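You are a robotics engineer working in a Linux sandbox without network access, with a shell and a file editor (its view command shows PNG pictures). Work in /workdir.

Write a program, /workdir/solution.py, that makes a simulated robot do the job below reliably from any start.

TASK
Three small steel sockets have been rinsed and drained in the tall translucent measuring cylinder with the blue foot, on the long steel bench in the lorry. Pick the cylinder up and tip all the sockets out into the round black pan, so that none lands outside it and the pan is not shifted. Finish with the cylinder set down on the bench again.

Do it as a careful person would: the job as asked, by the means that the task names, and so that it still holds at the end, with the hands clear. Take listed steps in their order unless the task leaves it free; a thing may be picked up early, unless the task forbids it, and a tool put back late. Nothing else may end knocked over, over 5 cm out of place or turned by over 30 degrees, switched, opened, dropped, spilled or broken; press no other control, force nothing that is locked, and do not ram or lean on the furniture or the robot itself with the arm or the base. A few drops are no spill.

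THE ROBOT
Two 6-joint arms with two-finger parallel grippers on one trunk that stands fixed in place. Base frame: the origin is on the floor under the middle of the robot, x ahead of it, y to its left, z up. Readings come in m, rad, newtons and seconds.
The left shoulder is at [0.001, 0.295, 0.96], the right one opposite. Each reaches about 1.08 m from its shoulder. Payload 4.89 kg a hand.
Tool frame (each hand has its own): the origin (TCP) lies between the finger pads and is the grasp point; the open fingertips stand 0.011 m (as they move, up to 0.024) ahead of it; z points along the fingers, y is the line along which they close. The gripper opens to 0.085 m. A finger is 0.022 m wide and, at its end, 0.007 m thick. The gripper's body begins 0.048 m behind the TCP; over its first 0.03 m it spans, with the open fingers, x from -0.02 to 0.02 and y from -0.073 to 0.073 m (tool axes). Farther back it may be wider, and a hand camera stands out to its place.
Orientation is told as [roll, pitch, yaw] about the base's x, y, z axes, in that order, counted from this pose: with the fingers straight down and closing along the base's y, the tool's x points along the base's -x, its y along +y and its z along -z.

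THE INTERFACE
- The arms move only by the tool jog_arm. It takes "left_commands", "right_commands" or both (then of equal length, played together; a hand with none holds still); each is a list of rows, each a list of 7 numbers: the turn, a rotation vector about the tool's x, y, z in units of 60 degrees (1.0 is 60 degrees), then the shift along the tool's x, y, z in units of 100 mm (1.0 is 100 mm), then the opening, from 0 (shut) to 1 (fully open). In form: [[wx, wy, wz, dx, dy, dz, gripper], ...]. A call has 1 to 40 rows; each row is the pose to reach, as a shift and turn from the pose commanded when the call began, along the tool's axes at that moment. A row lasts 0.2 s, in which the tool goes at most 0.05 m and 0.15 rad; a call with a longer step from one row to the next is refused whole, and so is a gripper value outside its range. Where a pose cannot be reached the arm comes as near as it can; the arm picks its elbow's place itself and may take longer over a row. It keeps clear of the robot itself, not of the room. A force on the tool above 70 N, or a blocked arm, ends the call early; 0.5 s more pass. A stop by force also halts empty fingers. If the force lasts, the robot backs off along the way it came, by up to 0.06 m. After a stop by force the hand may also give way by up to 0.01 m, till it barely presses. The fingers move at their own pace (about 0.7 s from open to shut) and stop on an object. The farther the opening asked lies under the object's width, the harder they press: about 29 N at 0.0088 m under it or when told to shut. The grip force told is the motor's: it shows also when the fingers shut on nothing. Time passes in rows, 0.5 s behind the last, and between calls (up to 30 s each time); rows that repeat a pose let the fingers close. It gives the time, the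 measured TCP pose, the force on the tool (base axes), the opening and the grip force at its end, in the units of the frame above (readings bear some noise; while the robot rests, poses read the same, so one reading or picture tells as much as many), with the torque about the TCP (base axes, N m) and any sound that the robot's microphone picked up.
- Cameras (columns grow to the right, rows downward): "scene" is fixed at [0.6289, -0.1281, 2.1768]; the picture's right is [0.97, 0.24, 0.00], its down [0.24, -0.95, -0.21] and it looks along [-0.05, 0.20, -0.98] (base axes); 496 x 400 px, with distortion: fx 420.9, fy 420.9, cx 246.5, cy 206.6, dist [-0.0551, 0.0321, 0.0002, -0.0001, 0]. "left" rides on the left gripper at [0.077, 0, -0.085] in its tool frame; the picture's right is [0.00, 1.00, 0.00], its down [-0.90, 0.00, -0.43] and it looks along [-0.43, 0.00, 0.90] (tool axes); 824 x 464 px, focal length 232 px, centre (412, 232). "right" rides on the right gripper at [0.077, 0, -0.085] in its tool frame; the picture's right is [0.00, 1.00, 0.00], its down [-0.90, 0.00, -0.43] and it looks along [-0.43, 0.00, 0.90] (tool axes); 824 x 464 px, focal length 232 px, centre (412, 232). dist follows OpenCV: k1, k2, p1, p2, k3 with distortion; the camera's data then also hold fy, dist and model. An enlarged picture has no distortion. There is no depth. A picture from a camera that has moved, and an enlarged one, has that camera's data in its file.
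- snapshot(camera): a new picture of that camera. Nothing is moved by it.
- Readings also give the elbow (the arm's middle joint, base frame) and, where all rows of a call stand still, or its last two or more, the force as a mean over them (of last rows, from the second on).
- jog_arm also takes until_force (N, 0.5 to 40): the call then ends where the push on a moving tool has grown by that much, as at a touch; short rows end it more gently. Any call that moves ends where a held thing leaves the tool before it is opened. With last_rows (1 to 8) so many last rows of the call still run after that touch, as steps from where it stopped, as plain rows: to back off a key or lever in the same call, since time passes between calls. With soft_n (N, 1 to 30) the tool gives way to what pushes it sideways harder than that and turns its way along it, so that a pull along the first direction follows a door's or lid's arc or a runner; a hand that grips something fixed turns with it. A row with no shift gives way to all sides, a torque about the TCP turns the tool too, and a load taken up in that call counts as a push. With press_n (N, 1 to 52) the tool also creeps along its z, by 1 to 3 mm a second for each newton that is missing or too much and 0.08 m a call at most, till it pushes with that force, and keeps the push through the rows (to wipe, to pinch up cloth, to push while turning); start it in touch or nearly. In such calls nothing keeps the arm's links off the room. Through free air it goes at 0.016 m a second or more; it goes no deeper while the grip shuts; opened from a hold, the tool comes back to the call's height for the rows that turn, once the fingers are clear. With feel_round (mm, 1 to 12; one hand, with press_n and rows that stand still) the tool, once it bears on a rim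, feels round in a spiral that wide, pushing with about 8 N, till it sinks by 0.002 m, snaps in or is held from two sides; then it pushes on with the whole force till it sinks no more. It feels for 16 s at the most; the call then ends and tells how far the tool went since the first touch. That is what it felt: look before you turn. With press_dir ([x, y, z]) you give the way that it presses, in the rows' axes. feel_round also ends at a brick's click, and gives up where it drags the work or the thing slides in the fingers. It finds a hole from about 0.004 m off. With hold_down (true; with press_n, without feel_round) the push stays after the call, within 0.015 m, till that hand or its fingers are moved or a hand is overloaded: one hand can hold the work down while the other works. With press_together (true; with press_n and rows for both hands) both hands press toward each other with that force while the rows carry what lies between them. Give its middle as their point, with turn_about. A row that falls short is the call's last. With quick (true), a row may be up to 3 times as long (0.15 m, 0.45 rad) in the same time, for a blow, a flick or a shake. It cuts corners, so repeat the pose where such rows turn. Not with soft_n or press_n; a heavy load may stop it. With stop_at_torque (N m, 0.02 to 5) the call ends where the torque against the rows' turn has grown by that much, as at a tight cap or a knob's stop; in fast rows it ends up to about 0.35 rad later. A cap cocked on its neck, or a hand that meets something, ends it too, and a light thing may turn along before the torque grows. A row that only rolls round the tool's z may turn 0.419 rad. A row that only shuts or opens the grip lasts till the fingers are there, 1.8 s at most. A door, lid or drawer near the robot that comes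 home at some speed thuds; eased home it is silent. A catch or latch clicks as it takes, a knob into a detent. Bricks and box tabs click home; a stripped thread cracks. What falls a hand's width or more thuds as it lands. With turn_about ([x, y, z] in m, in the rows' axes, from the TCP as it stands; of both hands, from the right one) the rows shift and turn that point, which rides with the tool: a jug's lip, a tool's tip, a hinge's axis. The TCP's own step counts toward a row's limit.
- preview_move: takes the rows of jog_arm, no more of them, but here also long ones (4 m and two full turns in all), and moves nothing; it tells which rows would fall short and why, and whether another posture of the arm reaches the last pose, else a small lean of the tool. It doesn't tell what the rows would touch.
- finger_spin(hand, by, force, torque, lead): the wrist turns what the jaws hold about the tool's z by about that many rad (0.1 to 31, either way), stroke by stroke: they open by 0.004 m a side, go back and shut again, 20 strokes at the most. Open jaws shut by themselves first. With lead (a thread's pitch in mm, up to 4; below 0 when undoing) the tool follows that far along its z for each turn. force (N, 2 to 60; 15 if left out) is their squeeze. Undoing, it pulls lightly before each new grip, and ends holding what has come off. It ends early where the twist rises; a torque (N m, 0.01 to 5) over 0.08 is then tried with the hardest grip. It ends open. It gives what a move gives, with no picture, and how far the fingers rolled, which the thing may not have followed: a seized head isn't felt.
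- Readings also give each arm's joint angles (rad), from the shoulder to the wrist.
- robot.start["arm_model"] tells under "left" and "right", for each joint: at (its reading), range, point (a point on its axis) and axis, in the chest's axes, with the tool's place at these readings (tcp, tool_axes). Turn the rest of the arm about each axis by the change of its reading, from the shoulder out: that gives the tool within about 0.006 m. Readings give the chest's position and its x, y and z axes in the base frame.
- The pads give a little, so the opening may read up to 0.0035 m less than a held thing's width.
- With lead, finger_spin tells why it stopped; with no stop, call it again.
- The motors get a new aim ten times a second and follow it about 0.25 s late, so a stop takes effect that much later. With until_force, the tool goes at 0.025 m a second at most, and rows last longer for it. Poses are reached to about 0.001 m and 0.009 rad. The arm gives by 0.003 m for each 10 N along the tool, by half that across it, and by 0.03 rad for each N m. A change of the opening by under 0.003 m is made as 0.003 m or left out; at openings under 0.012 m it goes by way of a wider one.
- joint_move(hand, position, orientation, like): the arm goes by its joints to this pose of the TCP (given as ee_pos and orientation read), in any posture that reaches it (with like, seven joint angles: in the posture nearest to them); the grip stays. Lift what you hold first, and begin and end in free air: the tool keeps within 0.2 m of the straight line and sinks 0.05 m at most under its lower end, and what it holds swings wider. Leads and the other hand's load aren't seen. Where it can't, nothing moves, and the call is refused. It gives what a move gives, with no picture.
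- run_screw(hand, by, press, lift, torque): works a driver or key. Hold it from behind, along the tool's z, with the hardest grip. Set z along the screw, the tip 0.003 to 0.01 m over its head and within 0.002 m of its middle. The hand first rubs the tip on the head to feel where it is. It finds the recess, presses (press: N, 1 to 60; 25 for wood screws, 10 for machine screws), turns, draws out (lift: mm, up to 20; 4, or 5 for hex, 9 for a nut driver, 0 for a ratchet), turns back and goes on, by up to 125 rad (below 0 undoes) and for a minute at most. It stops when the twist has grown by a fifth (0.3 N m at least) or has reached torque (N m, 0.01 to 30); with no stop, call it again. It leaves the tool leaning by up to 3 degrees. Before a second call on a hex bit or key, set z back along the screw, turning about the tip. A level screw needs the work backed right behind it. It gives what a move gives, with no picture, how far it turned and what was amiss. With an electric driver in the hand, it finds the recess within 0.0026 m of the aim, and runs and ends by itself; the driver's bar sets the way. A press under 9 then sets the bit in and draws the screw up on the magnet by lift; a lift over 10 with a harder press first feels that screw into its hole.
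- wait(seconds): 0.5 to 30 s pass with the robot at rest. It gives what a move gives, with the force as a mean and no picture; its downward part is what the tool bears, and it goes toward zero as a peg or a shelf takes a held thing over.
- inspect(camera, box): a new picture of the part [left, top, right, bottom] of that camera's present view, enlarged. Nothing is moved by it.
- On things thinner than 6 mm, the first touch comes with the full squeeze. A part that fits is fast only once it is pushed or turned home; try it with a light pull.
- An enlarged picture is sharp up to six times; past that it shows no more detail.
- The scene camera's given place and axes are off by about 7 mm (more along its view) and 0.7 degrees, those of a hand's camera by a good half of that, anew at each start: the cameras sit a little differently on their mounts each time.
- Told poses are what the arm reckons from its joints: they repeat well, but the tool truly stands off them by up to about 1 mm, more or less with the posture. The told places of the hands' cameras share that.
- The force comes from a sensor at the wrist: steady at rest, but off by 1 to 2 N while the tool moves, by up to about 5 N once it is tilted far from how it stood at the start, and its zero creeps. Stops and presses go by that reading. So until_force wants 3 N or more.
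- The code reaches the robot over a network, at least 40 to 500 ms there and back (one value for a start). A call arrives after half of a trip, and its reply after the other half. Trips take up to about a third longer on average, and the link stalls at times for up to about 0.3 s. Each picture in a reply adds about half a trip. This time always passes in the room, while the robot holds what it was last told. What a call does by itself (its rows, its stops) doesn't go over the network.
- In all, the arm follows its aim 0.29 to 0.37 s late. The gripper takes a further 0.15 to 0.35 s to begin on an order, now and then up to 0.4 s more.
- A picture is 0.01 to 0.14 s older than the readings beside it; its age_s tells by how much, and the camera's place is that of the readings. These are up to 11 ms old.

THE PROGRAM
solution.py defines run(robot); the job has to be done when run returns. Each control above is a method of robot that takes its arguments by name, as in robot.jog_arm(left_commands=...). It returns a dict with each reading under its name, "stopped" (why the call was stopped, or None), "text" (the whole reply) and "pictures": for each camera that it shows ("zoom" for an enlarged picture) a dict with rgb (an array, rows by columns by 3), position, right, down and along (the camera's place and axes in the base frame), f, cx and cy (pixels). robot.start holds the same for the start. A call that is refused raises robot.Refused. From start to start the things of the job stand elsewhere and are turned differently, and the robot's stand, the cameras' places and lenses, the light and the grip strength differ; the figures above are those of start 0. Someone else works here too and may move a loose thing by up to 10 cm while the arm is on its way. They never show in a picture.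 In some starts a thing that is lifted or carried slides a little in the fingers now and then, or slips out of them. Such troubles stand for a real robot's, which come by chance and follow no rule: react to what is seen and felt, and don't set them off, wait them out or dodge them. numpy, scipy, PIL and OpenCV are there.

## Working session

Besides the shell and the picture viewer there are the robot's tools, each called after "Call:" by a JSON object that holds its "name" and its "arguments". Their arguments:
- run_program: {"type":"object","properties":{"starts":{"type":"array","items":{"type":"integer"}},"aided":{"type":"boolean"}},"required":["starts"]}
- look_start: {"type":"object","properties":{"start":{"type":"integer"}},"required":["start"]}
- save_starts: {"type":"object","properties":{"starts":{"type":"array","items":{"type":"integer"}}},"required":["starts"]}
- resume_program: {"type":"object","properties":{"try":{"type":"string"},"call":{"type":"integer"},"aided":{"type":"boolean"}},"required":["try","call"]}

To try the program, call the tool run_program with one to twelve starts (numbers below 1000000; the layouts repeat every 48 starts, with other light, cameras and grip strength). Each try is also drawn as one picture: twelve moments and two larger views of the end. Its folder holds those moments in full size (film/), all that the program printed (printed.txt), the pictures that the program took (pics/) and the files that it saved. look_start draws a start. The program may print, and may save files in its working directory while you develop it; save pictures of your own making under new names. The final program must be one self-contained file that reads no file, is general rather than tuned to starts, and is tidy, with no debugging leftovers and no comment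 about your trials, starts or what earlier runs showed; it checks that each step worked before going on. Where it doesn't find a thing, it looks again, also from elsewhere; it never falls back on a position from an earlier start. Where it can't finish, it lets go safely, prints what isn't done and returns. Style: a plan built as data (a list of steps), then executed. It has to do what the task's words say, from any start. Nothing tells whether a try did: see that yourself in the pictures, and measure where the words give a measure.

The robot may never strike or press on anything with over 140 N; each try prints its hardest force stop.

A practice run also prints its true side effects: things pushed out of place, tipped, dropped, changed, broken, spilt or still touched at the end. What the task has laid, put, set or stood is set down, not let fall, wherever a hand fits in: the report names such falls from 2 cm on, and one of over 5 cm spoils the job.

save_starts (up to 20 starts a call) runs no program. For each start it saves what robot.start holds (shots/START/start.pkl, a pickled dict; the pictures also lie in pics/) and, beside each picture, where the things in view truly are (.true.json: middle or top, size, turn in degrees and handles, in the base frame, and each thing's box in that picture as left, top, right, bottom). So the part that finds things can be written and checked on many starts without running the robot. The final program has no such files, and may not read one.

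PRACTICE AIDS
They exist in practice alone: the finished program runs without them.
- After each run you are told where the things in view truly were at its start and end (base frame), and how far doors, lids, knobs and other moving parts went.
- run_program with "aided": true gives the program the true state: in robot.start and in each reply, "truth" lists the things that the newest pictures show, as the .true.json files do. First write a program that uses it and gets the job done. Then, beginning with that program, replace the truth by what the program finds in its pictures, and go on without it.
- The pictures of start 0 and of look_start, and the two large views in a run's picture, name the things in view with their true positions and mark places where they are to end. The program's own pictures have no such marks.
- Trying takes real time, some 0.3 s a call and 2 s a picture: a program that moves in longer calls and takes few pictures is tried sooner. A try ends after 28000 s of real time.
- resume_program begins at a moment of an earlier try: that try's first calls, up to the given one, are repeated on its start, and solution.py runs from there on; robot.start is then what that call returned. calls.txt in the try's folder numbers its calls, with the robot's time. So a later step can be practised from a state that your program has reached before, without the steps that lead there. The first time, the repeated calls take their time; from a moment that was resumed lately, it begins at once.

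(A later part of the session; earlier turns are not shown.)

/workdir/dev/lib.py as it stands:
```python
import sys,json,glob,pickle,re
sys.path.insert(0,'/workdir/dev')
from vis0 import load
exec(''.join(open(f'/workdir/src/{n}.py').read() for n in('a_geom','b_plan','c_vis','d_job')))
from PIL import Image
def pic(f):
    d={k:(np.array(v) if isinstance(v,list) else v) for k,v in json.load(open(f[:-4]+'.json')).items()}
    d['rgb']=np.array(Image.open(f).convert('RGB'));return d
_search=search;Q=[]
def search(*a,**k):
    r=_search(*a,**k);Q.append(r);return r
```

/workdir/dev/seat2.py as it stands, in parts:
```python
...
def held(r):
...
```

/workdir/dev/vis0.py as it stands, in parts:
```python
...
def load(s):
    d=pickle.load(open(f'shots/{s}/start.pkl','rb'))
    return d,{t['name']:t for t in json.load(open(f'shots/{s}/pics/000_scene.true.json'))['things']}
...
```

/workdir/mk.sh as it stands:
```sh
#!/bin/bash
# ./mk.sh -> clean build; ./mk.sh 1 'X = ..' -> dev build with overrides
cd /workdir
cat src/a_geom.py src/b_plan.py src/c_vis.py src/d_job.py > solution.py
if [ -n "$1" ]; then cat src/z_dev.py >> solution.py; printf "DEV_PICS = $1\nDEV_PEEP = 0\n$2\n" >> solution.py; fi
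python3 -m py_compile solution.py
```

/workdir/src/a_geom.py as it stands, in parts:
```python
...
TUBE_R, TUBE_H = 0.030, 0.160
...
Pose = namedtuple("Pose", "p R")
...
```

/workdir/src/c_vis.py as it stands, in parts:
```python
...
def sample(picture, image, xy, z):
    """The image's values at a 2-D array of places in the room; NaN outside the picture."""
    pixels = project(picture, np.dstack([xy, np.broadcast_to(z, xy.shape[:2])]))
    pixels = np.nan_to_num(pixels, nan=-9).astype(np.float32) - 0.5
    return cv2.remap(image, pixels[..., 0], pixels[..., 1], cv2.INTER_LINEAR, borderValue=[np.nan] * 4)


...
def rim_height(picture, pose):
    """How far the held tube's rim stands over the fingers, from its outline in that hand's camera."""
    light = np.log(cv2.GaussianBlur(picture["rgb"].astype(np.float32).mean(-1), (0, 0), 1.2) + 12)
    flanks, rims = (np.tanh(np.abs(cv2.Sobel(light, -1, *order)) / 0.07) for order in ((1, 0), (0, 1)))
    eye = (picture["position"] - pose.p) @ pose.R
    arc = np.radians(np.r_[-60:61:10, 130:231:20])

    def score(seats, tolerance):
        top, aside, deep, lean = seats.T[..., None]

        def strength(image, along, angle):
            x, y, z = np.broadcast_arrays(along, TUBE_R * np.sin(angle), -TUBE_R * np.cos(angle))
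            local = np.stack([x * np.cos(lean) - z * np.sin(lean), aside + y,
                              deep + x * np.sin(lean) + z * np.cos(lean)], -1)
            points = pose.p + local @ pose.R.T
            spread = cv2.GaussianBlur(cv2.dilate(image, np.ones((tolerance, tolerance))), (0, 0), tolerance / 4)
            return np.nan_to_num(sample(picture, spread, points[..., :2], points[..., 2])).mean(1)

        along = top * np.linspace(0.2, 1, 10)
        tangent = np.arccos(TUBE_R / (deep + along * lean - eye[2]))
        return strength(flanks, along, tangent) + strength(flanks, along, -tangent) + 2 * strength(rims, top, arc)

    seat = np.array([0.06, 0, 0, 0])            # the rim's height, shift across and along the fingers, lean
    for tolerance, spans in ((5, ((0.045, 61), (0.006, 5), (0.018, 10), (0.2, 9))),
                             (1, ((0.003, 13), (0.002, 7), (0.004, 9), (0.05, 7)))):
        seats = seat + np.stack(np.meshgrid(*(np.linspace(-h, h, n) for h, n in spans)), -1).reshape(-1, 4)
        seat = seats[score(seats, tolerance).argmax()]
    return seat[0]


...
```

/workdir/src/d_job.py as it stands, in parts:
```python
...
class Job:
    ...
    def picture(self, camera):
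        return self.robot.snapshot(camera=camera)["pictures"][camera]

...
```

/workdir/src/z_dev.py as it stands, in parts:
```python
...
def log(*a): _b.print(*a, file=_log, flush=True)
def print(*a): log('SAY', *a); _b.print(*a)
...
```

```bash
cd /workdir && cat > dev/rim_data.py <<'E'
exec(open('dev/seat2.py').read().split('def one')[0])
D=[]
for r in sorted(sum((glob.glob(f'runs/{a}*') for a in ('009','010','011','012','013','014')),[])):
    try: H=held(r)
    except Exception as e: print(r,e); continue
    for f,q,pose,c,tl in H:
        if pose.R[2,0]>.99: D.append((f,tuple(pose),c,tl))
pickle.dump(D,open('dev/rim.pkl','wb'));print(len(D))
E
cat > dev/rim_eval.py <<'E'
exec(open('dev/lib.py').read())
import time
if len(sys.argv)>1: exec(open(sys.argv[1]).read())
D=pickle.load(open('dev/rim.pkl','rb'))
def one(d):
    f,pose,c,tl=d;t=time.time()
    h=rim_height(pic(f),Pose(*pose))
    return h,time.time()-t
from multiprocessing import Pool
cv2.setNumThreads(1)
with Pool(2) as P: R=P.map(one,D)
E=np.array([(h-.08-d[2][0])*1e3 for d,(h,t) in zip(D,R)])
print(len(E),'time',np.mean([t for h,t in R]),'pct',np.percentile(E,[0,1,5,50,95,99,100]).round(1))
for d,e in zip(D,E):
    if abs(e)>7: print(d[0],round(e),(d[2]*1e3).round(),d[3])
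E
python3 dev/rim_data.py && python3 dev/rim_eval.py
```

```text
343
343 time 0.23222560646235074 pct [-67.7 -13.1  -7.   -0.1   5.9   9.8  10.9]
runs/009_start21/pics/042_left.png -52 [-3. -1.  2.] 1
runs/009_start26/pics/052_left.png -7 [-2. -1. -1.] 0
runs/009_start4/pics/024_left.png 9 [-2. -1.  9.] 0
runs/009_start4/pics/041_left.png 8 [-2. -0. 10.] 0
runs/010_start106/pics/017_right.png -12 [-2.  0.  2.] 0
runs/010_start106/pics/020_right.png -9 [-2.  0.  2.] 0
runs/010_start106/pics/023_right.png -9 [-2.  0.  3.] 0
runs/010_start106/pics/026_right.png -10 [-2.  1.  2.] 0
runs/011_start200/pics/026_right.png -7 [-2.  0.  0.] 0
runs/011_start200/pics/029_right.png -7 [-3.  0. -0.] 0
runs/011_start203/pics/026_left.png 8 [-2. -1. -1.] 0
runs/011_start203/pics/092_left.png -68 [  6.  -1. -11.] 3
runs/011_start205/pics/026_right.png -7 [-2. -1.  0.] 0
runs/012_start214/pics/045_left.png -13 [-1. -0. -1.] 0
runs/012_start215/pics/067_right.png -9 [-9. -1. -1.] 2
runs/012_start215/pics/071_right.png -9 [-9. -0. -2.] 2
runs/013_start228/pics/029_right.png -8 [-1. -1. -4.] 0
runs/013_start229/pics/025_right.png 10 [-1. -1. -4.] 0
runs/013_start229/pics/028_right.png 10 [-1.  0. -3.] 0
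runs/013_start229/pics/032_right.png 11 [-2. -0. -4.] 0
runs/013_start229/pics/045_right.png 11 [-1. -0. -3.] 0
runs/013_start230/pics/066_left.png -13 [-1. -0. -4.] 0
runs/013_start230/pics/079_left.png -14 [-1.  0. -4.] 0
runs/013_start231/pics/025_left.png 9 [-2. -0. -2.] 0
runs/013_start231/pics/028_left.png 9 [-2. -0. -2.] 0
runs/013_start235/pics/028_right.png 8 [-2. -1. -2.] 0
runs/013_start235/pics/032_right.png 7 [-2. -2. -2.] 0
runs/013_start235/pics/045_right.png 7 [-2. -1. -1.] 0
runs/014_start203/pics/026_left.png 7 [-2. -1. -6.] 0
runs/014_start215/pics/047_right.png -8 [-8. -1. -7.] 2
```

```bash
cd /workdir && cat > dev/rim_v2.py <<'E'
import os
GAIN=float(os.environ.get('G',2));SIG=float(os.environ.get('S',1.5));SC=float(os.environ.get('C',0.07))
def rim_height(picture, pose):
    logs = np.log(cv2.GaussianBlur(picture["rgb"].astype(np.float32), (0, 0), SIG) + 12)
    layers = np.dstack([logs.mean(-1), GAIN * (logs[..., 2] - logs[..., 0])])
    flanks, rims = (np.tanh(np.linalg.norm(cv2.Sobel(layers, -1, *order), axis=-1) / SC) for order in ((1, 0), (0, 1)))
    eye = (picture["position"] - pose.p) @ pose.R
    arc = np.radians(np.r_[-60:61:10, 130:231:20])

    def score(seats, tolerance):
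        top, aside, deep, lean = seats.T[..., None]

        def strength(image, along, angle):
            x, y, z = np.broadcast_arrays(along, TUBE_R * np.sin(angle), -TUBE_R * np.cos(angle))
            local = np.stack([x * np.cos(lean) - z * np.sin(lean), aside + y,
                              deep + x * np.sin(lean) + z * np.cos(lean)], -1)
            points = pose.p + local @ pose.R.T
            spread = cv2.GaussianBlur(cv2.dilate(image, np.ones((tolerance, tolerance))), (0, 0), tolerance / 4)
            return np.nan_to_num(sample(picture, spread, points[..., :2], points[..., 2])).mean(1)

        along = top * np.linspace(0.2, 1, 10)
        tangent = np.arccos(TUBE_R / (deep + along * lean - eye[2]))
        return strength(flanks, along, tangent) + strength(flanks, along, -tangent) + 2 * strength(rims, top, arc)

    seat = np.array([0.06, 0, 0, 0])            # the rim's height, shift across and along the fingers, lean
    for tolerance, spans in ((5, ((0.045, 61), (0.006, 5), (0.018, 10), (0.2, 9))),
                             (1, ((0.003, 13), (0.002, 7), (0.004, 9), (0.05, 7)))):
        seats = seat + np.stack(np.meshgrid(*(np.linspace(-h, h, n) for h, n in spans)), -1).reshape(-1, 4)
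        seat = seats[score(seats, tolerance).argmax()]
    return seat[0]
E
for e in "G=1.5 S=1.5 C=0.08" "G=2 S=1.5 C=0.12" "G=1 S=1.5 C=0.07"; do echo $e; env $e python3 dev/rim_eval.py dev/rim_v2.py; done
```

```text
G=1.5 S=1.5 C=0.08
343 time 0.24822903930619578 pct [-67.7 -12.5  -5.4  -0.1   5.5   9.1  11.1]
runs/010_start106/pics/017_right.png -12 [-2.  0.  2.] 0
runs/010_start106/pics/020_right.png -9 [-2.  0.  2.] 0
runs/010_start106/pics/023_right.png -9 [-2.  0.  3.] 0
runs/010_start106/pics/026_right.png -9 [-2.  1.  2.] 0
runs/011_start203/pics/092_left.png -68 [  6.  -1. -11.] 3
runs/012_start215/pics/067_right.png -9 [-9. -1. -1.] 2
runs/013_start229/pics/025_right.png 10 [-1. -1. -4.] 0
runs/013_start229/pics/028_right.png 11 [-1.  0. -3.] 0
runs/013_start229/pics/032_right.png 11 [-2. -0. -4.] 0
runs/013_start229/pics/045_right.png 11 [-1. -0. -3.] 0
runs/013_start230/pics/066_left.png -13 [-1. -0. -4.] 0
runs/013_start235/pics/028_right.png 7 [-2. -1. -2.] 0
runs/013_start235/pics/032_right.png 7 [-2. -2. -2.] 0
runs/014_start203/pics/026_left.png -48 [-2. -1. -6.] 0
runs/014_start203/pics/029_left.png -56 [-2. -1. -5.] 0
G=2 S=1.5 C=0.12
343 time 0.24743865947334134 pct [-67.7 -64.  -48.5  -0.5   5.1   6.8  10.9]
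runs/009_start4/pics/017_left.png -44 [-2. -0.  9.] 0
runs/009_start4/pics/024_left.png -61 [-2. -1.  9.] 0
runs/010_start102/pics/025_left.png -63 [-2.  0.  2.] 0
runs/010_start102/pics/042_left.png -62 [-2.  0.  3.] 1
runs/010_start106/pics/017_right.png -9 [-2.  0.  2.] 0
runs/010_start106/pics/020_right.png -9 [-2.  0.  2.] 0
runs/010_start106/pics/023_right.png -9 [-2.  0.  3.] 0
runs/010_start106/pics/026_right.png -8 [-2.  1.  2.] 0
runs/011_start202/pics/059_left.png -48 [-2. -0. -0.] 0
runs/011_start203/pics/026_left.png -60 [-2. -1. -1.] 0
runs/011_start203/pics/029_left.png -57 [-1. -1. -0.] 0
runs/011_start203/pics/092_left.png -68 [  6.  -1. -11.] 3
runs/012_start213/pics/025_left.png -60 [-2.  0.  0.] 0
runs/012_start219/pics/029_left.png -53 [-2. -0.  1.] 0
runs/013_start229/pics/025_right.png -44 [-1. -1. -4.] 0
runs/013_start229/pics/028_right.png -49 [-1.  0. -3.] 0
runs/013_start229/pics/032_right.png 11 [-2. -0. -4.] 0
runs/013_start229/pics/045_right.png 11 [-1. -0. -3.] 0
runs/013_start230/pics/062_left.png -54 [-2.  0. -4.] 0
runs/013_start230/pics/066_left.png -55 [-1. -0. -4.] 0
runs/013_start230/pics/079_left.png -58 [-1.  0. -4.] 0
runs/013_start231/pics/025_left.png -66 [-2. -0. -2.] 0
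runs/013_start231/pics/028_left.png -64 [-2. -0. -2.] 0
runs/013_start233/pics/026_right.png -64 [-2. -0. -3.] 0
runs/013_start233/pics/033_right.png -62 [-2.  0. -3.] 0
runs/013_start235/pics/032_right.png 7 [-2. -2. -2.] 0
runs/014_start203/pics/026_left.png -48 [-2. -1. -6.] 0
runs/014_start203/pics/029_left.png -51 [-2. -1. -5.] 0
runs/014_start215/pics/047_right.png -8 [-8. -1. -7.] 2
runs/014_start238/pics/033_left.png -63 [-2.  0. -4.] 0
G=1 S=1.5 C=0.07
343 time 0.25277895691095914 pct [-67.7 -13.1  -5.7  -0.    5.9   9.7  11.1]
runs/009_start4/pics/024_left.png 9 [-2. -1.  9.] 0
runs/010_start106/pics/017_right.png -12 [-2.  0.  2.] 0
runs/010_start106/pics/020_right.png -9 [-2.  0.  2.] 0
runs/010_start106/pics/023_right.png -9 [-2.  0.  3.] 0
runs/010_start106/pics/026_right.png -9 [-2.  1.  2.] 0
runs/011_start203/pics/026_left.png 8 [-2. -1. -1.] 0
runs/011_start203/pics/092_left.png -68 [  6.  -1. -11.] 3
runs/012_start214/pics/045_left.png -13 [-1. -0. -1.] 0
runs/012_start215/pics/067_right.png -9 [-9. -1. -1.] 2
runs/012_start215/pics/071_right.png -7 [-9. -0. -2.] 2
runs/013_start229/pics/025_right.png 10 [-1. -1. -4.] 0
runs/013_start229/pics/028_right.png 11 [-1.  0. -3.] 0
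runs/013_start229/pics/032_right.png 11 [-2. -0. -4.] 0
runs/013_start229/pics/045_right.png 11 [-1. -0. -3.] 0
runs/013_start230/pics/066_left.png -13 [-1. -0. -4.] 0
runs/013_start230/pics/079_left.png -14 [-1.  0. -4.] 0
runs/013_start231/pics/025_left.png 9 [-2. -0. -2.] 0
runs/013_start235/pics/028_right.png 7 [-2. -1. -2.] 0
runs/013_start235/pics/032_right.png 7 [-2. -2. -2.] 0
runs/013_start235/pics/045_right.png 7 [-2. -1. -1.] 0
runs/014_start203/pics/026_left.png 7 [-2. -1. -6.] 0
runs/014_start203/pics/029_left.png -56 [-2. -1. -5.] 0
```

```bash
cd /workdir && cat > dev/rim_margin.py <<'E'
exec(open('dev/lib.py').read())
src=open('dev/rim_v2.py').read()
src=src[:src.index('    seat = np.array')]+'''
    seats = np.array([0.06,0,0,0]) + np.stack(np.meshgrid(*(np.linspace(-h, h, n) for h, n in ((0.045, 61), (0.006, 5), (0.018, 10), (0.2, 9))),indexing='ij'), -1).reshape(-1, 4)
    return score(seats,5).reshape(61,-1).max(1)
'''
exec(src)
D=pickle.load(open('dev/rim.pkl','rb'))
def one(d):
    f,pose,c,tl=d
    return rim_height(pic(f),Pose(*pose))
from multiprocessing import Pool
cv2.setNumThreads(1)
with Pool(2) as P: R=np.array(P.map(one,D))
T=np.linspace(.015,.105,61);tr=np.array([.08+d[2][0] for d in D])
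hi=R[:,T>.062].max(1);lo=R[:,T<.05].max(1)
print('normal: hi-lo',np.sort((hi-lo)[tr>.066])[:10].round(2))
print('slid', [(round(t*1e3),round(m,2)) for t,m in zip(tr,hi-lo) if t<.056])
for k in (0,3,5,8,12):
    est=T[(R+k*np.minimum(T,.07)).argmax(1)];e=(est-tr)*1e3
    print(k,np.percentile(e,[0,1,5,50,95,99,100]).round(1),(abs(e)>16).sum())
E
for e in "G=0 S=1.2 C=0.07" "G=1 S=1.2 C=0.07" "G=1.5 S=1.5 C=0.06" "G=2 S=1.5 C=0.06"; do echo $e; env $e python3 dev/rim_margin.py; done
```

```text
G=0 S=1.2 C=0.07
normal: hi-lo [-0.07 -0.05  0.    0.    0.01  0.01  0.01  0.02  0.02  0.02]
slid [(37, np.float32(-0.18)), (40, np.float32(-0.15)), (40, np.float32(-0.18)), (40, np.float32(-0.18)), (40, np.float32(-0.28)), (38, np.float32(-0.45)), (37, np.float32(-0.36)), (41, np.float32(-0.44)), (53, np.float32(-0.26)), (55, np.float32(-0.06)), (38, np.float32(-0.5)), (42, np.float32(-0.48)), (43, np.float32(-0.24)), (44, np.float32(-0.27)), (38, np.float32(-0.52)), (38, np.float32(-0.15)), (39, np.float32(-0.55)), (38, np.float32(-0.28))]
0 [-69.2 -12.8  -7.   -0.3   6.5  10.4  11.6] 2
3 [-16.7 -12.4  -6.9  -0.2   6.5  10.4  11.6] 1
5 [-13.  -10.9  -6.9  -0.1   6.5  11.4  23.8] 1
8 [-12.9  -9.1  -6.7  -0.    7.2  23.5  28.9] 5
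12 [-12.9  -9.1  -5.8   0.    7.5  24.5  29.3] 8
G=1 S=1.2 C=0.07
normal: hi-lo [-0.03  0.02  0.05  0.05  0.05  0.05  0.06  0.06  0.06  0.06]
slid [(37, np.float32(-0.13)), (40, np.float32(-0.12)), (40, np.float32(-0.15)), (40, np.float32(-0.15)), (40, np.float32(-0.27)), (38, np.float32(-0.42)), (37, np.float32(-0.32)), (41, np.float32(-0.4)), (53, np.float32(-0.25)), (55, np.float32(-0.06)), (38, np.float32(-0.47)), (42, np.float32(-0.41)), (43, np.float32(-0.26)), (44, np.float32(-0.25)), (38, np.float32(-0.48)), (38, np.float32(-0.12)), (39, np.float32(-0.46)), (38, np.float32(-0.24))]
0 [-69.2 -11.2  -5.8  -0.2   6.    9.1  11.5] 1
3 [-16.7 -10.9  -5.7  -0.1   6.    9.1  11.5] 1
5 [-16.7  -9.2  -5.7  -0.1   6.4  11.4  25.9] 4
8 [-12.7  -8.8  -5.6   0.1   6.8  23.5  25.9] 5
12 [-12.7  -8.8  -5.6   0.1   7.2  24.5  29.3] 9
G=1.5 S=1.5 C=0.06
normal: hi-lo [0.03 0.09 0.1  0.1  0.1  0.1  0.1  0.11 0.11 0.12]
slid [(37, np.float32(-0.12)), (40, np.float32(-0.12)), (40, np.float32(-0.14)), (40, np.float32(-0.14)), (40, np.float32(-0.24)), (38, np.float32(-0.38)), (37, np.float32(-0.27)), (41, np.float32(-0.3)), (53, np.float32(-0.21)), (55, np.float32(-0.06)), (38, np.float32(-0.39)), (42, np.float32(-0.34)), (43, np.float32(-0.22)), (44, np.float32(-0.25)), (38, np.float32(-0.38)), (38, np.float32(-0.1)), (39, np.float32(-0.36)), (38, np.float32(-0.22))]
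0 [-13.   -9.2  -5.7  -0.2   6.2   9.1  11.5] 0
3 [-12.7  -8.8  -5.6  -0.1   6.2  10.   11.5] 0
5 [-12.7  -8.8  -5.6   0.    6.8  11.4  25.9] 3
8 [-9.3 -8.  -5.5  0.   6.8 16.4 25.9] 4
12 [-9.3 -8.  -5.5  0.1  7.2 25.4 29.3] 9
G=2 S=1.5 C=0.06
normal: hi-lo [0.08 0.09 0.09 0.1  0.11 0.11 0.11 0.11 0.11 0.11]
slid [(37, np.float32(-0.08)), (40, np.float32(-0.08)), (40, np.float32(-0.09)), (40, np.float32(-0.11)), (40, np.float32(-0.21)), (38, np.float32(-0.33)), (37, np.float32(-0.21)), (41, np.float32(-0.26)), (53, np.float32(-0.2)), (55, np.float32(-0.06)), (38, np.float32(-0.29)), (42, np.float32(-0.26)), (43, np.float32(-0.17)), (44, np.float32(-0.19)), (38, np.float32(-0.28)), (38, np.float32(-0.07)), (39, np.float32(-0.27)), (38, np.float32(-0.16))]
0 [-9.3 -8.5 -5.5 -0.2  5.9  9.1 11.5] 0
3 [-9.3 -7.9 -5.5 -0.1  6.2 10.8 23.8] 1
5 [-9.3 -7.9 -5.5  0.   6.4 16.4 25.9] 4
8 [-9.3 -7.9 -5.5  0.   6.8 24.  28.3] 7
12 [-9.3 -7.9 -5.5  0.1 10.  26.5 29.3] 14
```

```bash
cd /workdir && python3 - <<'E'
s=open('dev/rim_v2.py').read()
a=s.index('    logs = np.log');b=s.index('    eye =')
s=s[:a]+'''    logs = np.log(picture["rgb"].astype(np.float32) + 12)
    layers = np.dstack([logs.mean(-1), GAIN * (logs[..., 2] - logs[..., 0])])

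    def edges(dx, dy):
        smooth = cv2.GaussianBlur(layers, (0, 0), sigmaX=SIG + L * dy, sigmaY=SIG + L * dx)
        return np.tanh((cv2.Sobel(smooth, -1, dx, dy) ** 2).sum(-1) / SC ** 2)

    flanks, rims = edges(1, 0), edges(0, 1)
'''+s[b:]
s=s.replace("def rim_height","L=float(os.environ.get('L',2))\ndef rim_height")
open('dev/rim_v2.py','w').write(s)
E
for e in "G=1 S=1.2 L=2 C=0.06" "G=1.5 S=1.2 L=2 C=0.06" "G=2 S=1.5 L=2 C=0.06" "G=1.5 S=1.5 L=2.5 C=0.04"; do echo $e; env $e python3 dev/rim_margin.py | sed 's/np.float32//g'; done
```

```text
G=1 S=1.2 L=2 C=0.06
normal: hi-lo [0.14 0.16 0.18 0.22 0.22 0.22 0.23 0.23 0.24 0.25]
slid [(37, (-0.21)), (40, (-0.21)), (40, (-0.2)), (40, (-0.18)), (40, (-0.34)), (38, (-0.59)), (37, (-0.43)), (41, (-0.52)), (53, (-0.26)), (55, (-0.11)), (38, (-0.54)), (42, (-0.59)), (43, (-0.34)), (44, (-0.33)), (38, (-0.57)), (38, (-0.13)), (39, (-0.62)), (38, (-0.34))]
0 [-15.1 -12.9  -6.9  -0.5   6.5  10.2  11.6] 0
3 [-15.1 -12.9  -6.7  -0.3   6.9  11.3  11.6] 0
5 [-15.1 -12.9  -6.7  -0.3   7.   11.4  23.8] 1
8 [-15.1 -12.4  -6.5  -0.2   7.1  11.6  27.4] 3
12 [-15.1 -11.2  -6.4  -0.1   7.2  21.4  28.3] 5
G=1.5 S=1.2 L=2 C=0.06
normal: hi-lo [0.21 0.22 0.22 0.22 0.23 0.25 0.25 0.26 0.26 0.26]
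slid [(37, (-0.14)), (40, (-0.13)), (40, (-0.11)), (40, (-0.14)), (40, (-0.32)), (38, (-0.53)), (37, (-0.36)), (41, (-0.44)), (53, (-0.24)), (55, (-0.1)), (38, (-0.46)), (42, (-0.43)), (43, (-0.2)), (44, (-0.24)), (38, (-0.42)), (38, (-0.06)), (39, (-0.5)), (38, (-0.26))]
0 [-14.5 -11.2  -6.6  -0.4   6.4   9.8  11.6] 0
3 [-14.5  -9.8  -6.4  -0.2   6.8  11.4  26.8] 1
5 [-13.   -9.4  -6.   -0.2   6.9  12.1  26.8] 3
8 [-13.   -9.2  -6.   -0.1   7.   15.9  27.4] 4
12 [-13.   -9.   -5.8  -0.1   7.5  21.4  27.4] 8
G=2 S=1.5 L=2 C=0.06
normal: hi-lo [0.22 0.24 0.24 0.27 0.27 0.28 0.29 0.29 0.29 0.29]
slid [(37, (-0.17)), (40, (-0.16)), (40, (-0.14)), (40, (-0.19)), (40, (-0.3)), (38, (-0.53)), (37, (-0.37)), (41, (-0.39)), (53, (-0.23)), (55, (-0.1)), (38, (-0.4)), (42, (-0.36)), (43, (-0.15)), (44, (-0.18)), (38, (-0.42)), (38, (-0.09)), (39, (-0.41)), (38, (-0.32))]
0 [-11.6  -8.6  -5.6  -0.3   6.5  10.4  11.6] 0
3 [-11.6  -8.3  -5.5  -0.1   6.9  11.4  11.8] 0
5 [-11.6  -8.3  -5.5  -0.1   6.9  11.4  26.8] 1
8 [-11.6  -8.3  -5.5   0.    7.1  15.9  26.8] 4
12 [-9.3 -8.1 -5.5  0.   7.7 20.2 26.8] 9
G=1.5 S=1.5 L=2.5 C=0.04
normal: hi-lo [0.2  0.21 0.22 0.23 0.24 0.25 0.26 0.26 0.27 0.27]
slid [(37, (-0.11)), (40, (-0.08)), (40, (-0.07)), (40, (-0.09)), (40, (-0.15)), (38, (-0.31)), (37, (-0.2)), (41, (-0.22)), (53, (-0.1)), (55, (-0.09)), (38, (-0.26)), (42, (-0.26)), (43, (-0.09)), (44, (-0.13)), (38, (-0.23)), (38, (-0.02)), (39, (-0.26)), (38, (-0.13))]
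0 [-14.5 -11.8  -6.7  -0.4   6.3  10.1  11.6] 0
3 [-13.   -8.8  -5.7  -0.1   7.   15.   26.8] 3
5 [-13.   -8.8  -5.7   0.    7.4  19.8  26.8] 7
8 [-13.   -8.8  -5.7   0.    8.3  24.5  29.3] 11
12 [-9.3 -8.1 -5.6  0.1 11.4 24.7 39. ] 13
```

```bash
cd /workdir && for e in "G=2 S=1.5 L=2 C=0.08" "G=2.5 S=1.5 L=1.5 C=0.09"; do echo $e; env $e python3 dev/rim_margin.py | sed 's/np.float32//g'; done; G=2 S=1.5 L=2 C=0.07 python3 dev/rim_eval.py dev/rim_v2.py
```

```text
G=2 S=1.5 L=2 C=0.08
normal: hi-lo [-0.09  0.02  0.04  0.08  0.1   0.13  0.17  0.21  0.21  0.21]
slid [(37, (-0.31)), (40, (-0.3)), (40, (-0.31)), (40, (-0.31)), (40, (-0.45)), (38, (-0.69)), (37, (-0.6)), (41, (-0.56)), (53, (-0.4)), (55, (-0.13)), (38, (-0.6)), (42, (-0.55)), (43, (-0.34)), (44, (-0.29)), (38, (-0.7)), (38, (-0.23)), (39, (-0.6)), (38, (-0.54))]
0 [-69.2  -8.6  -5.6  -0.3   6.2   9.1  11.5] 1
3 [-9.  -7.7 -5.5 -0.2  6.3 10.  11.5] 0
5 [-9.  -7.3 -5.5 -0.1  6.3 10.  11.5] 0
8 [-9.  -7.3 -5.5 -0.1  6.3 10.  11.5] 0
12 [-9.  -7.3 -5.5 -0.1  6.5 11.4 28.3] 3
G=2.5 S=1.5 L=1.5 C=0.09
normal: hi-lo [-0.16  0.06  0.06  0.09  0.13  0.14  0.18  0.21  0.22  0.22]
slid [(37, (-0.24)), (40, (-0.24)), (40, (-0.25)), (40, (-0.31)), (40, (-0.46)), (38, (-0.67)), (37, (-0.58)), (41, (-0.56)), (53, (-0.42)), (55, (-0.13)), (38, (-0.53)), (42, (-0.49)), (43, (-0.3)), (44, (-0.27)), (38, (-0.69)), (38, (-0.17)), (39, (-0.53)), (38, (-0.49))]
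0 [-69.2  -8.1  -5.6  -0.3   6.   10.   11.5] 1
3 [-9.  -7.7 -5.5 -0.1  6.  10.  11.5] 0
5 [-9.  -7.3 -5.5 -0.1  6.  10.  11.5] 0
8 [-9.  -7.3 -5.5 -0.1  6.2 10.8 25.3] 1
12 [-9.  -7.3 -5.5 -0.1  6.3 11.4 25.9] 3
343 time 0.24716427444369035 pct [-11.1  -8.4  -5.6  -0.3   6.    9.6  10.9]
runs/009_start4/pics/024_left.png 8 [-2. -1.  9.] 0
runs/009_start4/pics/041_left.png 8 [-2. -0. 10.] 0
runs/010_start106/pics/017_right.png -9 [-2.  0.  2.] 0
runs/010_start106/pics/020_right.png -9 [-2.  0.  2.] 0
runs/010_start106/pics/023_right.png -11 [-2.  0.  3.] 0
runs/010_start106/pics/026_right.png -8 [-2.  1.  2.] 0
runs/011_start203/pics/029_left.png 7 [-1. -1. -0.] 0
runs/012_start215/pics/067_right.png -8 [-9. -1. -1.] 2
runs/013_start229/pics/025_right.png 10 [-1. -1. -4.] 0
runs/013_start229/pics/028_right.png 11 [-1.  0. -3.] 0
runs/013_start229/pics/032_right.png 11 [-2. -0. -4.] 0
runs/013_start229/pics/045_right.png 11 [-1. -0. -3.] 0
runs/013_start231/pics/032_left.png 8 [-1. -0. -2.] 0
runs/013_start235/pics/028_right.png 7 [-2. -1. -2.] 0
runs/013_start235/pics/032_right.png 7 [-2. -2. -2.] 0
runs/013_start235/pics/045_right.png 7 [-2. -1. -1.] 0
```

```bash
cd /workdir && python3 - <<'E'
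s=open('src/c_vis.py').read()
old=s[s.index('    light = np.log(cv2.GaussianBlur(picture["rgb"].astype(np.float32).mean(-1)'):s.index('    eye = (picture')]
new='''    logs = np.log(picture["rgb"].astype(np.float32) + 12)
    layers = np.dstack([logs.mean(-1), 2 * (logs[..., 2] - logs[..., 0])])             # brightness and hue

    def edges(dx, dy):
        smooth = cv2.GaussianBlur(layers, (0, 0), sigmaX=1.5 + 2 * dy, sigmaY=1.5 + 2 * dx)
        return np.tanh((cv2.Sobel(smooth, -1, dx, dy) ** 2).sum(-1) / 0.08 ** 2)

    flanks, rims = edges(1, 0), edges(0, 1)
'''
s=s.replace(old,new)
old='''        return strength(flanks, along, tangent) + strength(flanks, along, -tangent) + 2 * strength(rims, top, arc)
'''
new='''        length = 5 * np.minimum(top[:, 0], 0.07)                # a short outline also fits the fingers' edges
        return (strength(flanks, along, tangent) + strength(flanks, along, -tangent)
                + 2 * strength(rims, top, arc) + length)
'''
assert old in s
s=s.replace(old,new)
open('src/c_vis.py','w').write(s)
E
python3 dev/rim_eval.py
```

```text
343 time 0.24975389224794795 pct [-9.  -7.2 -5.1 -0.1  6.  10.  10.9]
runs/009_start4/pics/024_left.png 8 [-2. -1.  9.] 0
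runs/009_start4/pics/041_left.png 8 [-2. -0. 10.] 0
runs/010_start106/pics/017_right.png -9 [-2.  0.  2.] 0
runs/010_start106/pics/020_right.png -8 [-2.  0.  2.] 0
runs/010_start106/pics/023_right.png -8 [-2.  0.  3.] 0
runs/010_start106/pics/026_right.png -8 [-2.  1.  2.] 0
runs/010_start116/pics/045_left.png 9 [-40.  -0.   5.] 1
runs/010_start116/pics/048_left.png 8 [-40.  -1.   4.] 0
runs/013_start229/pics/025_right.png 10 [-1. -1. -4.] 0
runs/013_start229/pics/028_right.png 11 [-1.  0. -3.] 0
runs/013_start229/pics/032_right.png 11 [-2. -0. -4.] 0
runs/013_start229/pics/045_right.png 11 [-1. -0. -3.] 0
runs/013_start231/pics/025_left.png 8 [-2. -0. -2.] 0
runs/013_start235/pics/028_right.png 7 [-2. -1. -2.] 0
runs/013_start235/pics/032_right.png 7 [-2. -2. -2.] 0
```

```bash
cd /workdir && cat dev/trace.py; cat > dev/when.py <<'E'
import sys,glob,re,numpy as np
for r in sorted(sum((glob.glob(f'runs/{a}*') for a in sys.argv[1:]),[])):
    L=open(r+'/log.txt').read().split('\n');o=[];prev=None;step='';k=0;t0=0
    for a,b in zip(L,L[1:]):
        if a.startswith('STEP'):
            step=a.split()[1];k=0
            if step=='pick_up':prev=None
        m=re.match(r'([\d.]+) (jog_arm|wait) \w+ (\[.*?\]) w ([\d.]+)',a)
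        if m and b.strip().startswith("{'cyl"):
            k+=1
            c=eval(b)['cylinder'];d=np.linalg.norm(np.array(c[0])-eval(m[3]))*1e3
            if prev is None:t0=float(m[1])
            elif abs(d-prev)>6:o.append(f'{step}#{k}+{float(m[1])-t0:.0f}s tilt{c[1]} {prev:.0f}->{d:.0f}')
            prev=d
    if o:print(r[5:],o)
E
python3 dev/when.py 009 010 011 012 013 014
```

```text
import sys,glob,re,numpy as np
for r in sys.argv[1:]:
    L=open(glob.glob(f'runs/*start{r}')[-1]+'/log.txt').read().split('\n');print(r)
    for a,b in zip(L,L[1:]):
        m=re.match(r'([\d.]+) (jog_arm|wait) \w+ (\[.*?\]) w ([\d.]+) ([\d.]+)',a)
        if m and b.strip().startswith("{'cyl"):
            c=eval(b)['cylinder'];print(' ',m[1],'z',round((eval(m[3])[2]-1.051)*1e3),'tilt',c[1],((np.array(c[0])-eval(m[3]))*1e3).round().astype(int),m[4],m[5],'STOP' if 'stopped' in a else '',end=';')
        elif a.startswith(('STEP tip','STEP set','SAY')): print('\n',a[:60],end=':')
        elif 'rim_h' in a: print(' fv',a.split()[-1],end='')
    print()
009_start14 ['#7+34s tilt3 1->9']
010_start116 ['#3+7s tilt0 4->43']
011_start203 ['tip#1+9s tilt0 2->40', 'tip#7+40s tilt3 5->13']
011_start207 ['set_down#1+37s tilt0 3->43']
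011_start208 ['tip#1+7s tilt0 2->42', 'set_down#1+11s tilt0 42->52']
011_start211 ['pick_up#2+3s tilt0 2->43']
012_start212 ['pick_up#2+3s tilt0 2->40', 'set_down#1+6s tilt0 40->67', 'pick_up#2+3s tilt0 2->28', 'pick_up#2+3s tilt0 2->23']
012_start213 ['pick_up#2+3s tilt0 2->42', 'pick_up#2+2s tilt0 1->38']
012_start215 ['tip#1+9s tilt0 2->43', 'pick_up#2+3s tilt2 2->9']
012_start221 ['tip#5+30s tilt5 7->17']
012_start223 ['tip#1+8s tilt0 2->42', 'set_down#1+30s tilt1 3->9']
013_start231 ['tip#5+27s tilt2 3->10']
014_start211 ['tip#2+11s tilt70 4->13']
014_start212 ['tip#5+34s tilt3 6->17']
014_start213 ['pick_up#2+3s tilt0 5->41']
014_start215 ['tip#5+35s tilt2 5->11']
014_start236 ['pick_up#2+4s tilt0 5->42']
```

```bash
cd /workdir && ./mk.sh && wc -l solution.py && awk 'length>120' solution.py; python3 -m pyflakes solution.py 2>&1 | head; grep -n "truth\|open(\|DEV" solution.py
```

```text
859 solution.py
python3.13: No module named pyflakes
```

Call:
{"name": "run_program", "arguments": {"starts": [300,301,302,303,304,305,306,307,308,309,310,311]}}

```text
start 300: the program ran to its end; ended at 132 s after 66 calls; force stops 0; side effects: none; picture: runs/015_start300/film.png
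truly, at the start (base frame, m): measuring cylinder middle [0.956, -0.201, 1.131], turned 180.0 degrees; drain pan middle [0.986, 0.329, 1.086], turned 164.0 degrees; 7 mm socket middle [0.965, -0.19, 1.069], turned 180.0 degrees; 10 mm socket middle [0.943, -0.201, 1.069], turned 180.0 degrees
truly, at the end (base frame, m): measuring cylinder middle [0.863, 0.082, 1.131], turned -161.0 degrees; drain pan middle [0.986, 0.331, 1.086], turned 164.0 degrees; 6 mm socket middle [1.071, 0.357, 1.061], turned 144.0 degrees; 7 mm socket middle [0.992, 0.411, 1.062], turned 177.0 degrees; 10 mm socket middle [0.969, 0.412, 1.064], turned -61.0 degrees
Done: the sockets lie in the pan and the cylinder stands on the bench.

start 301: the program ran to its end; ended at 76 s after 42 calls; force stops 0; side effects: none; picture: runs/015_start301/film.png
truly, at the start (base frame, m): measuring cylinder middle [0.8, -0.235, 1.131], turned 180.0 degrees; drain pan middle [0.917, -0.007, 1.086], turned -49.0 degrees; 6 mm socket middle [0.809, -0.246, 1.069], turned 180.0 degrees; 7 mm socket middle [0.809, -0.224, 1.069], turned 180.0 degrees; 10 mm socket middle [0.787, -0.235, 1.069], turned 180.0 degrees
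truly, at the end (base frame, m): measuring cylinder middle [0.796, -0.234, 1.131], turned -179.0 degrees; drain pan middle [0.916, -0.006, 1.086], turned -49.0 degrees; 6 mm socket middle [0.94, 0.078, 1.062], turned -176.0 degrees; 7 mm socket middle [0.915, 0.028, 1.062], turned -148.0 degrees; 10 mm socket middle [0.912, 0.078, 1.064], turned -6.0 degrees
Done: the sockets lie in the pan and the cylinder stands on the bench.

start 302: the program ran to its end; ended at 89 s after 42 calls; force stops 0; side effects: none; picture: runs/015_start302/film.png
truly, at the start (base frame, m): measuring cylinder middle [0.976, -0.201, 1.131], turned 180.0 degrees; drain pan middle [0.828, 0.22, 1.086], turned 63.0 degrees; 7 mm socket middle [0.985, -0.19, 1.069], turned 180.0 degrees; 10 mm socket middle [0.963, -0.201, 1.069], turned 180.0 degrees
truly, at the end (base frame, m): measuring cylinder middle [0.97, -0.202, 1.131], turned -172.0 degrees; drain pan middle [0.827, 0.221, 1.086], turned 63.0 degrees; 6 mm socket middle [0.796, 0.308, 1.061], turned -102.0 degrees; 7 mm socket middle [0.784, 0.296, 1.062], turned -98.0 degrees; 10 mm socket middle [0.754, 0.243, 1.064], turned -155.0 degrees
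Done: the sockets lie in the pan and the cylinder stands on the bench.

start 303: the program ran to its end; ended at 88 s after 42 calls; force stops 0; side effects: none; picture: runs/015_start303/film.png
truly, at the start (base frame, m): measuring cylinder middle [0.706, -0.251, 1.131], turned -180.0 degrees; drain pan middle [0.943, 0.067, 1.086], turned -44.0 degrees; 6 mm socket middle [0.715, -0.262, 1.069], turned 180.0 degrees; 7 mm socket middle [0.715, -0.24, 1.069], turned -180.0 degrees; 10 mm socket middle [0.693, -0.251, 1.069], turned -180.0 degrees
truly, at the end (base frame, m): measuring cylinder middle [0.702, -0.249, 1.131], turned 175.0 degrees; drain pan middle [0.943, 0.068, 1.086], turned -45.0 degrees; 6 mm socket middle [1.011, 0.13, 1.061], turned 40.0 degrees; 7 mm socket middle [0.988, 0.136, 1.062], turned -29.0 degrees; 10 mm socket middle [0.93, 0.123, 1.064], turned -34.0 degrees; vice handle middle [0.595, 0.7, 1.084], turned to 0.0 degrees (shut 0.0, open 5400.0); vice jaw middle [0.76, 0.7, 1.132], slid to 0.0 (shut 0.0, open 0.09)
truly, parts that move: vice handle turns from 0 (shut) to 5400 (open) degrees: 0 at the start, 0 to 0 on the way, 0 at the end; vice jaw slides from 0 (shut) to 90 (open) mm: 0 at the start, 0 to 0 on the way, 0 at the end
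Done: the sockets lie in the pan and the cylinder stands on the bench.

start 304: the program ran to its end; ended at 131 s after 68 calls; force stops 0; side effects: none; picture: runs/015_start304/film.png
truly, at the start (base frame, m): measuring cylinder middle [0.75, -0.331, 1.131], turned 180.0 degrees; drain pan middle [0.727, 0.113, 1.086], turned -36.0 degrees; 7 mm socket middle [0.759, -0.32, 1.069], turned 180.0 degrees; 10 mm socket middle [0.737, -0.331, 1.069], turned 180.0 degrees
truly, at the end (base frame, m): measuring cylinder middle [0.752, -0.104, 1.131], turned -168.0 degrees; drain pan middle [0.727, 0.114, 1.086], turned -36.0 degrees; 6 mm socket middle [0.707, 0.2, 1.062], turned -85.0 degrees; 7 mm socket middle [0.746, 0.2, 1.062], turned 33.0 degrees; 10 mm socket middle [0.719, 0.174, 1.064], turned 137.0 degrees
Looking again, because the cylinder has slid down in the fingers.
Done: the sockets lie in the pan and the cylinder stands on the bench.

start 305: the program ran to its end; ended at 80 s after 42 calls; force stops 0; side effects: none; picture: runs/015_start305/film.png
truly, at the start (base frame, m): measuring cylinder middle [0.853, -0.201, 1.131], turned -180.0 degrees; drain pan middle [0.762, 0.257, 1.086], turned -127.0 degrees; 6 mm socket middle [0.862, -0.212, 1.069], turned 180.0 degrees; 10 mm socket middle [0.84, -0.201, 1.069], turned -180.0 degrees
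truly, at the end (base frame, m): measuring cylinder middle [0.847, -0.201, 1.131], turned -172.0 degrees; drain pan middle [0.762, 0.257, 1.086], turned -127.0 degrees; 6 mm socket middle [0.692, 0.307, 1.062], turned 89.0 degrees; 7 mm socket middle [0.79, 0.326, 1.062], turned -17.0 degrees; 10 mm socket middle [0.769, 0.301, 1.064], turned -153.0 degrees
Done: the sockets lie in the pan and the cylinder stands on the bench.

start 306: the program ran to its end; ended at 82 s after 42 calls; force stops 0; side effects: none; picture: runs/015_start306/film.png
truly, at the start (base frame, m): measuring cylinder middle [0.75, -0.275, 1.131], turned 180.0 degrees; drain pan middle [0.889, 0.044, 1.086], turned 10.0 degrees; 6 mm socket middle [0.759, -0.286, 1.069], turned 180.0 degrees; 7 mm socket middle [0.759, -0.264, 1.069], turned 180.0 degrees; 10 mm socket middle [0.737, -0.275, 1.069], turned 180.0 degrees
truly, at the end (base frame, m): measuring cylinder middle [0.746, -0.276, 1.131], turned -179.0 degrees; drain pan middle [0.889, 0.045, 1.086], turned 10.0 degrees; 6 mm socket middle [0.908, 0.139, 1.061], turned 82.0 degrees; 7 mm socket middle [0.906, 0.116, 1.062], turned -104.0 degrees; 10 mm socket middle [0.87, 0.12, 1.069], turned -166.0 degrees
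Done: the sockets lie in the pan and the cylinder stands on the bench.

start 307: the program ran to its end; ended at 78 s after 42 calls; force stops 0; side effects: none; picture: runs/015_start307/film.png
truly, at the start (base frame, m): measuring cylinder middle [0.852, -0.151, 1.131], turned 180.0 degrees; drain pan middle [0.846, 0.183, 1.086], turned -106.0 degrees; 6 mm socket middle [0.861, -0.162, 1.069], turned 180.0 degrees; 7 mm socket middle [0.861, -0.14, 1.069], turned 180.0 degrees; 10 mm socket middle [0.839, -0.151, 1.069], turned 180.0 degrees
truly, at the end (base frame, m): measuring cylinder middle [0.848, -0.15, 1.131], turned -179.0 degrees; drain pan middle [0.845, 0.184, 1.086], turned -106.0 degrees; 6 mm socket middle [0.823, 0.267, 1.062], turned -74.0 degrees; 7 mm socket middle [0.832, 0.242, 1.062], turned -7.0 degrees; 10 mm socket middle [0.768, 0.214, 1.064], turned -151.0 degrees
Done: the sockets lie in the pan and the cylinder stands on the bench.

start 308: the program ran to its end; ended at 97 s after 42 calls; force stops 0; side effects: none; picture: runs/015_start308/film.png
truly, at the start (base frame, m): measuring cylinder middle [0.8, 0.004, 1.131], turned -180.0 degrees; drain pan middle [0.824, 0.475, 1.086], turned 114.0 degrees; 6 mm socket middle [0.809, -0.007, 1.069], turned 180.0 degrees; 7 mm socket middle [0.809, 0.015, 1.069], turned -180.0 degrees; 10 mm socket middle [0.787, 0.004, 1.069], turned -180.0 degrees
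truly, at the end (base frame, m): measuring cylinder middle [0.794, 0.008, 1.131], turned -177.0 degrees; drain pan middle [0.824, 0.476, 1.086], turned 114.0 degrees; 6 mm socket middle [0.845, 0.553, 1.061], turned -138.0 degrees; 7 mm socket middle [0.805, 0.566, 1.069], turned 140.0 degrees; 10 mm socket middle [0.788, 0.563, 1.069], turned 164.0 degrees
truly, parts that move: vice jaw slides from 0 (shut) to 90 (open) mm: 0 at the start, 0 to 0 on the way, 0 at the end
Done: the sockets lie in the pan and the cylinder stands on the bench.

start 309: the program ran to its end; ended at 79 s after 43 calls; force stops 0; side effects: none; picture: runs/015_start309/film.png
truly, at the start (base frame, m): measuring cylinder middle [0.865, -0.151, 1.131], turned 180.0 degrees; drain pan middle [1.006, 0.109, 1.086], turned -24.0 degrees; 6 mm socket middle [0.874, -0.162, 1.069], turned 180.0 degrees; 10 mm socket middle [0.852, -0.151, 1.069], turned 180.0 degrees
truly, at the end (base frame, m): measuring cylinder middle [0.859, -0.151, 1.131], turned 171.0 degrees; drain pan middle [1.006, 0.109, 1.086], turned -24.0 degrees; 6 mm socket middle [1.051, 0.16, 1.062], turned 142.0 degrees; 7 mm socket middle [0.983, 0.159, 1.062], turned -108.0 degrees; 10 mm socket middle [1.002, 0.19, 1.064], turned -116.0 degrees
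Done: the sockets lie in the pan and the cylinder stands on the bench.

start 310: the program ran to its end; ended at 83 s after 42 calls; force stops 0; side effects: none; picture: runs/015_start310/film.png
truly, at the start (base frame, m): measuring cylinder middle [0.8, -0.159, 1.131], turned 180.0 degrees; drain pan middle [0.967, 0.306, 1.086], turned -128.0 degrees; 6 mm socket middle [0.809, -0.17, 1.069], turned 180.0 degrees; 7 mm socket middle [0.809, -0.148, 1.069], turned 180.0 degrees; 10 mm socket middle [0.787, -0.159, 1.069], turned 180.0 degrees
truly, at the end (base frame, m): measuring cylinder middle [0.806, -0.163, 1.131], turned 174.0 degrees; drain pan middle [0.967, 0.306, 1.086], turned -128.0 degrees; 6 mm socket middle [1.013, 0.391, 1.061], turned 65.0 degrees; 7 mm socket middle [1.016, 0.374, 1.062], turned 68.0 degrees; 10 mm socket middle [0.988, 0.39, 1.064], turned -17.0 degrees
Done: the sockets lie in the pan and the cylinder stands on the bench.

start 311: the program ran to its end; ended at 86 s after 42 calls; force stops 0; side effects: none; picture: runs/015_start311/film.png
truly, at the start (base frame, m): measuring cylinder middle [0.706, -0.151, 1.131], turned 180.0 degrees; drain pan middle [0.867, 0.072, 1.086], turned -73.0 degrees; 6 mm socket middle [0.715, -0.162, 1.069], turned 180.0 degrees; 7 mm socket middle [0.715, -0.14, 1.069], turned 180.0 degrees; 10 mm socket middle [0.693, -0.151, 1.069], turned 180.0 degrees
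truly, at the end (base frame, m): measuring cylinder middle [0.69, -0.156, 1.131], turned 169.0 degrees; drain pan middle [0.867, 0.073, 1.086], turned -73.0 degrees; 6 mm socket middle [0.912, 0.146, 1.062], turned -175.0 degrees; 7 mm socket middle [0.939, 0.128, 1.062], turned -167.0 degrees; 10 mm socket middle [0.815, 0.135, 1.064], turned -162.0 degrees
Done: the sockets lie in the pan and the cylinder stands on the bench.
```

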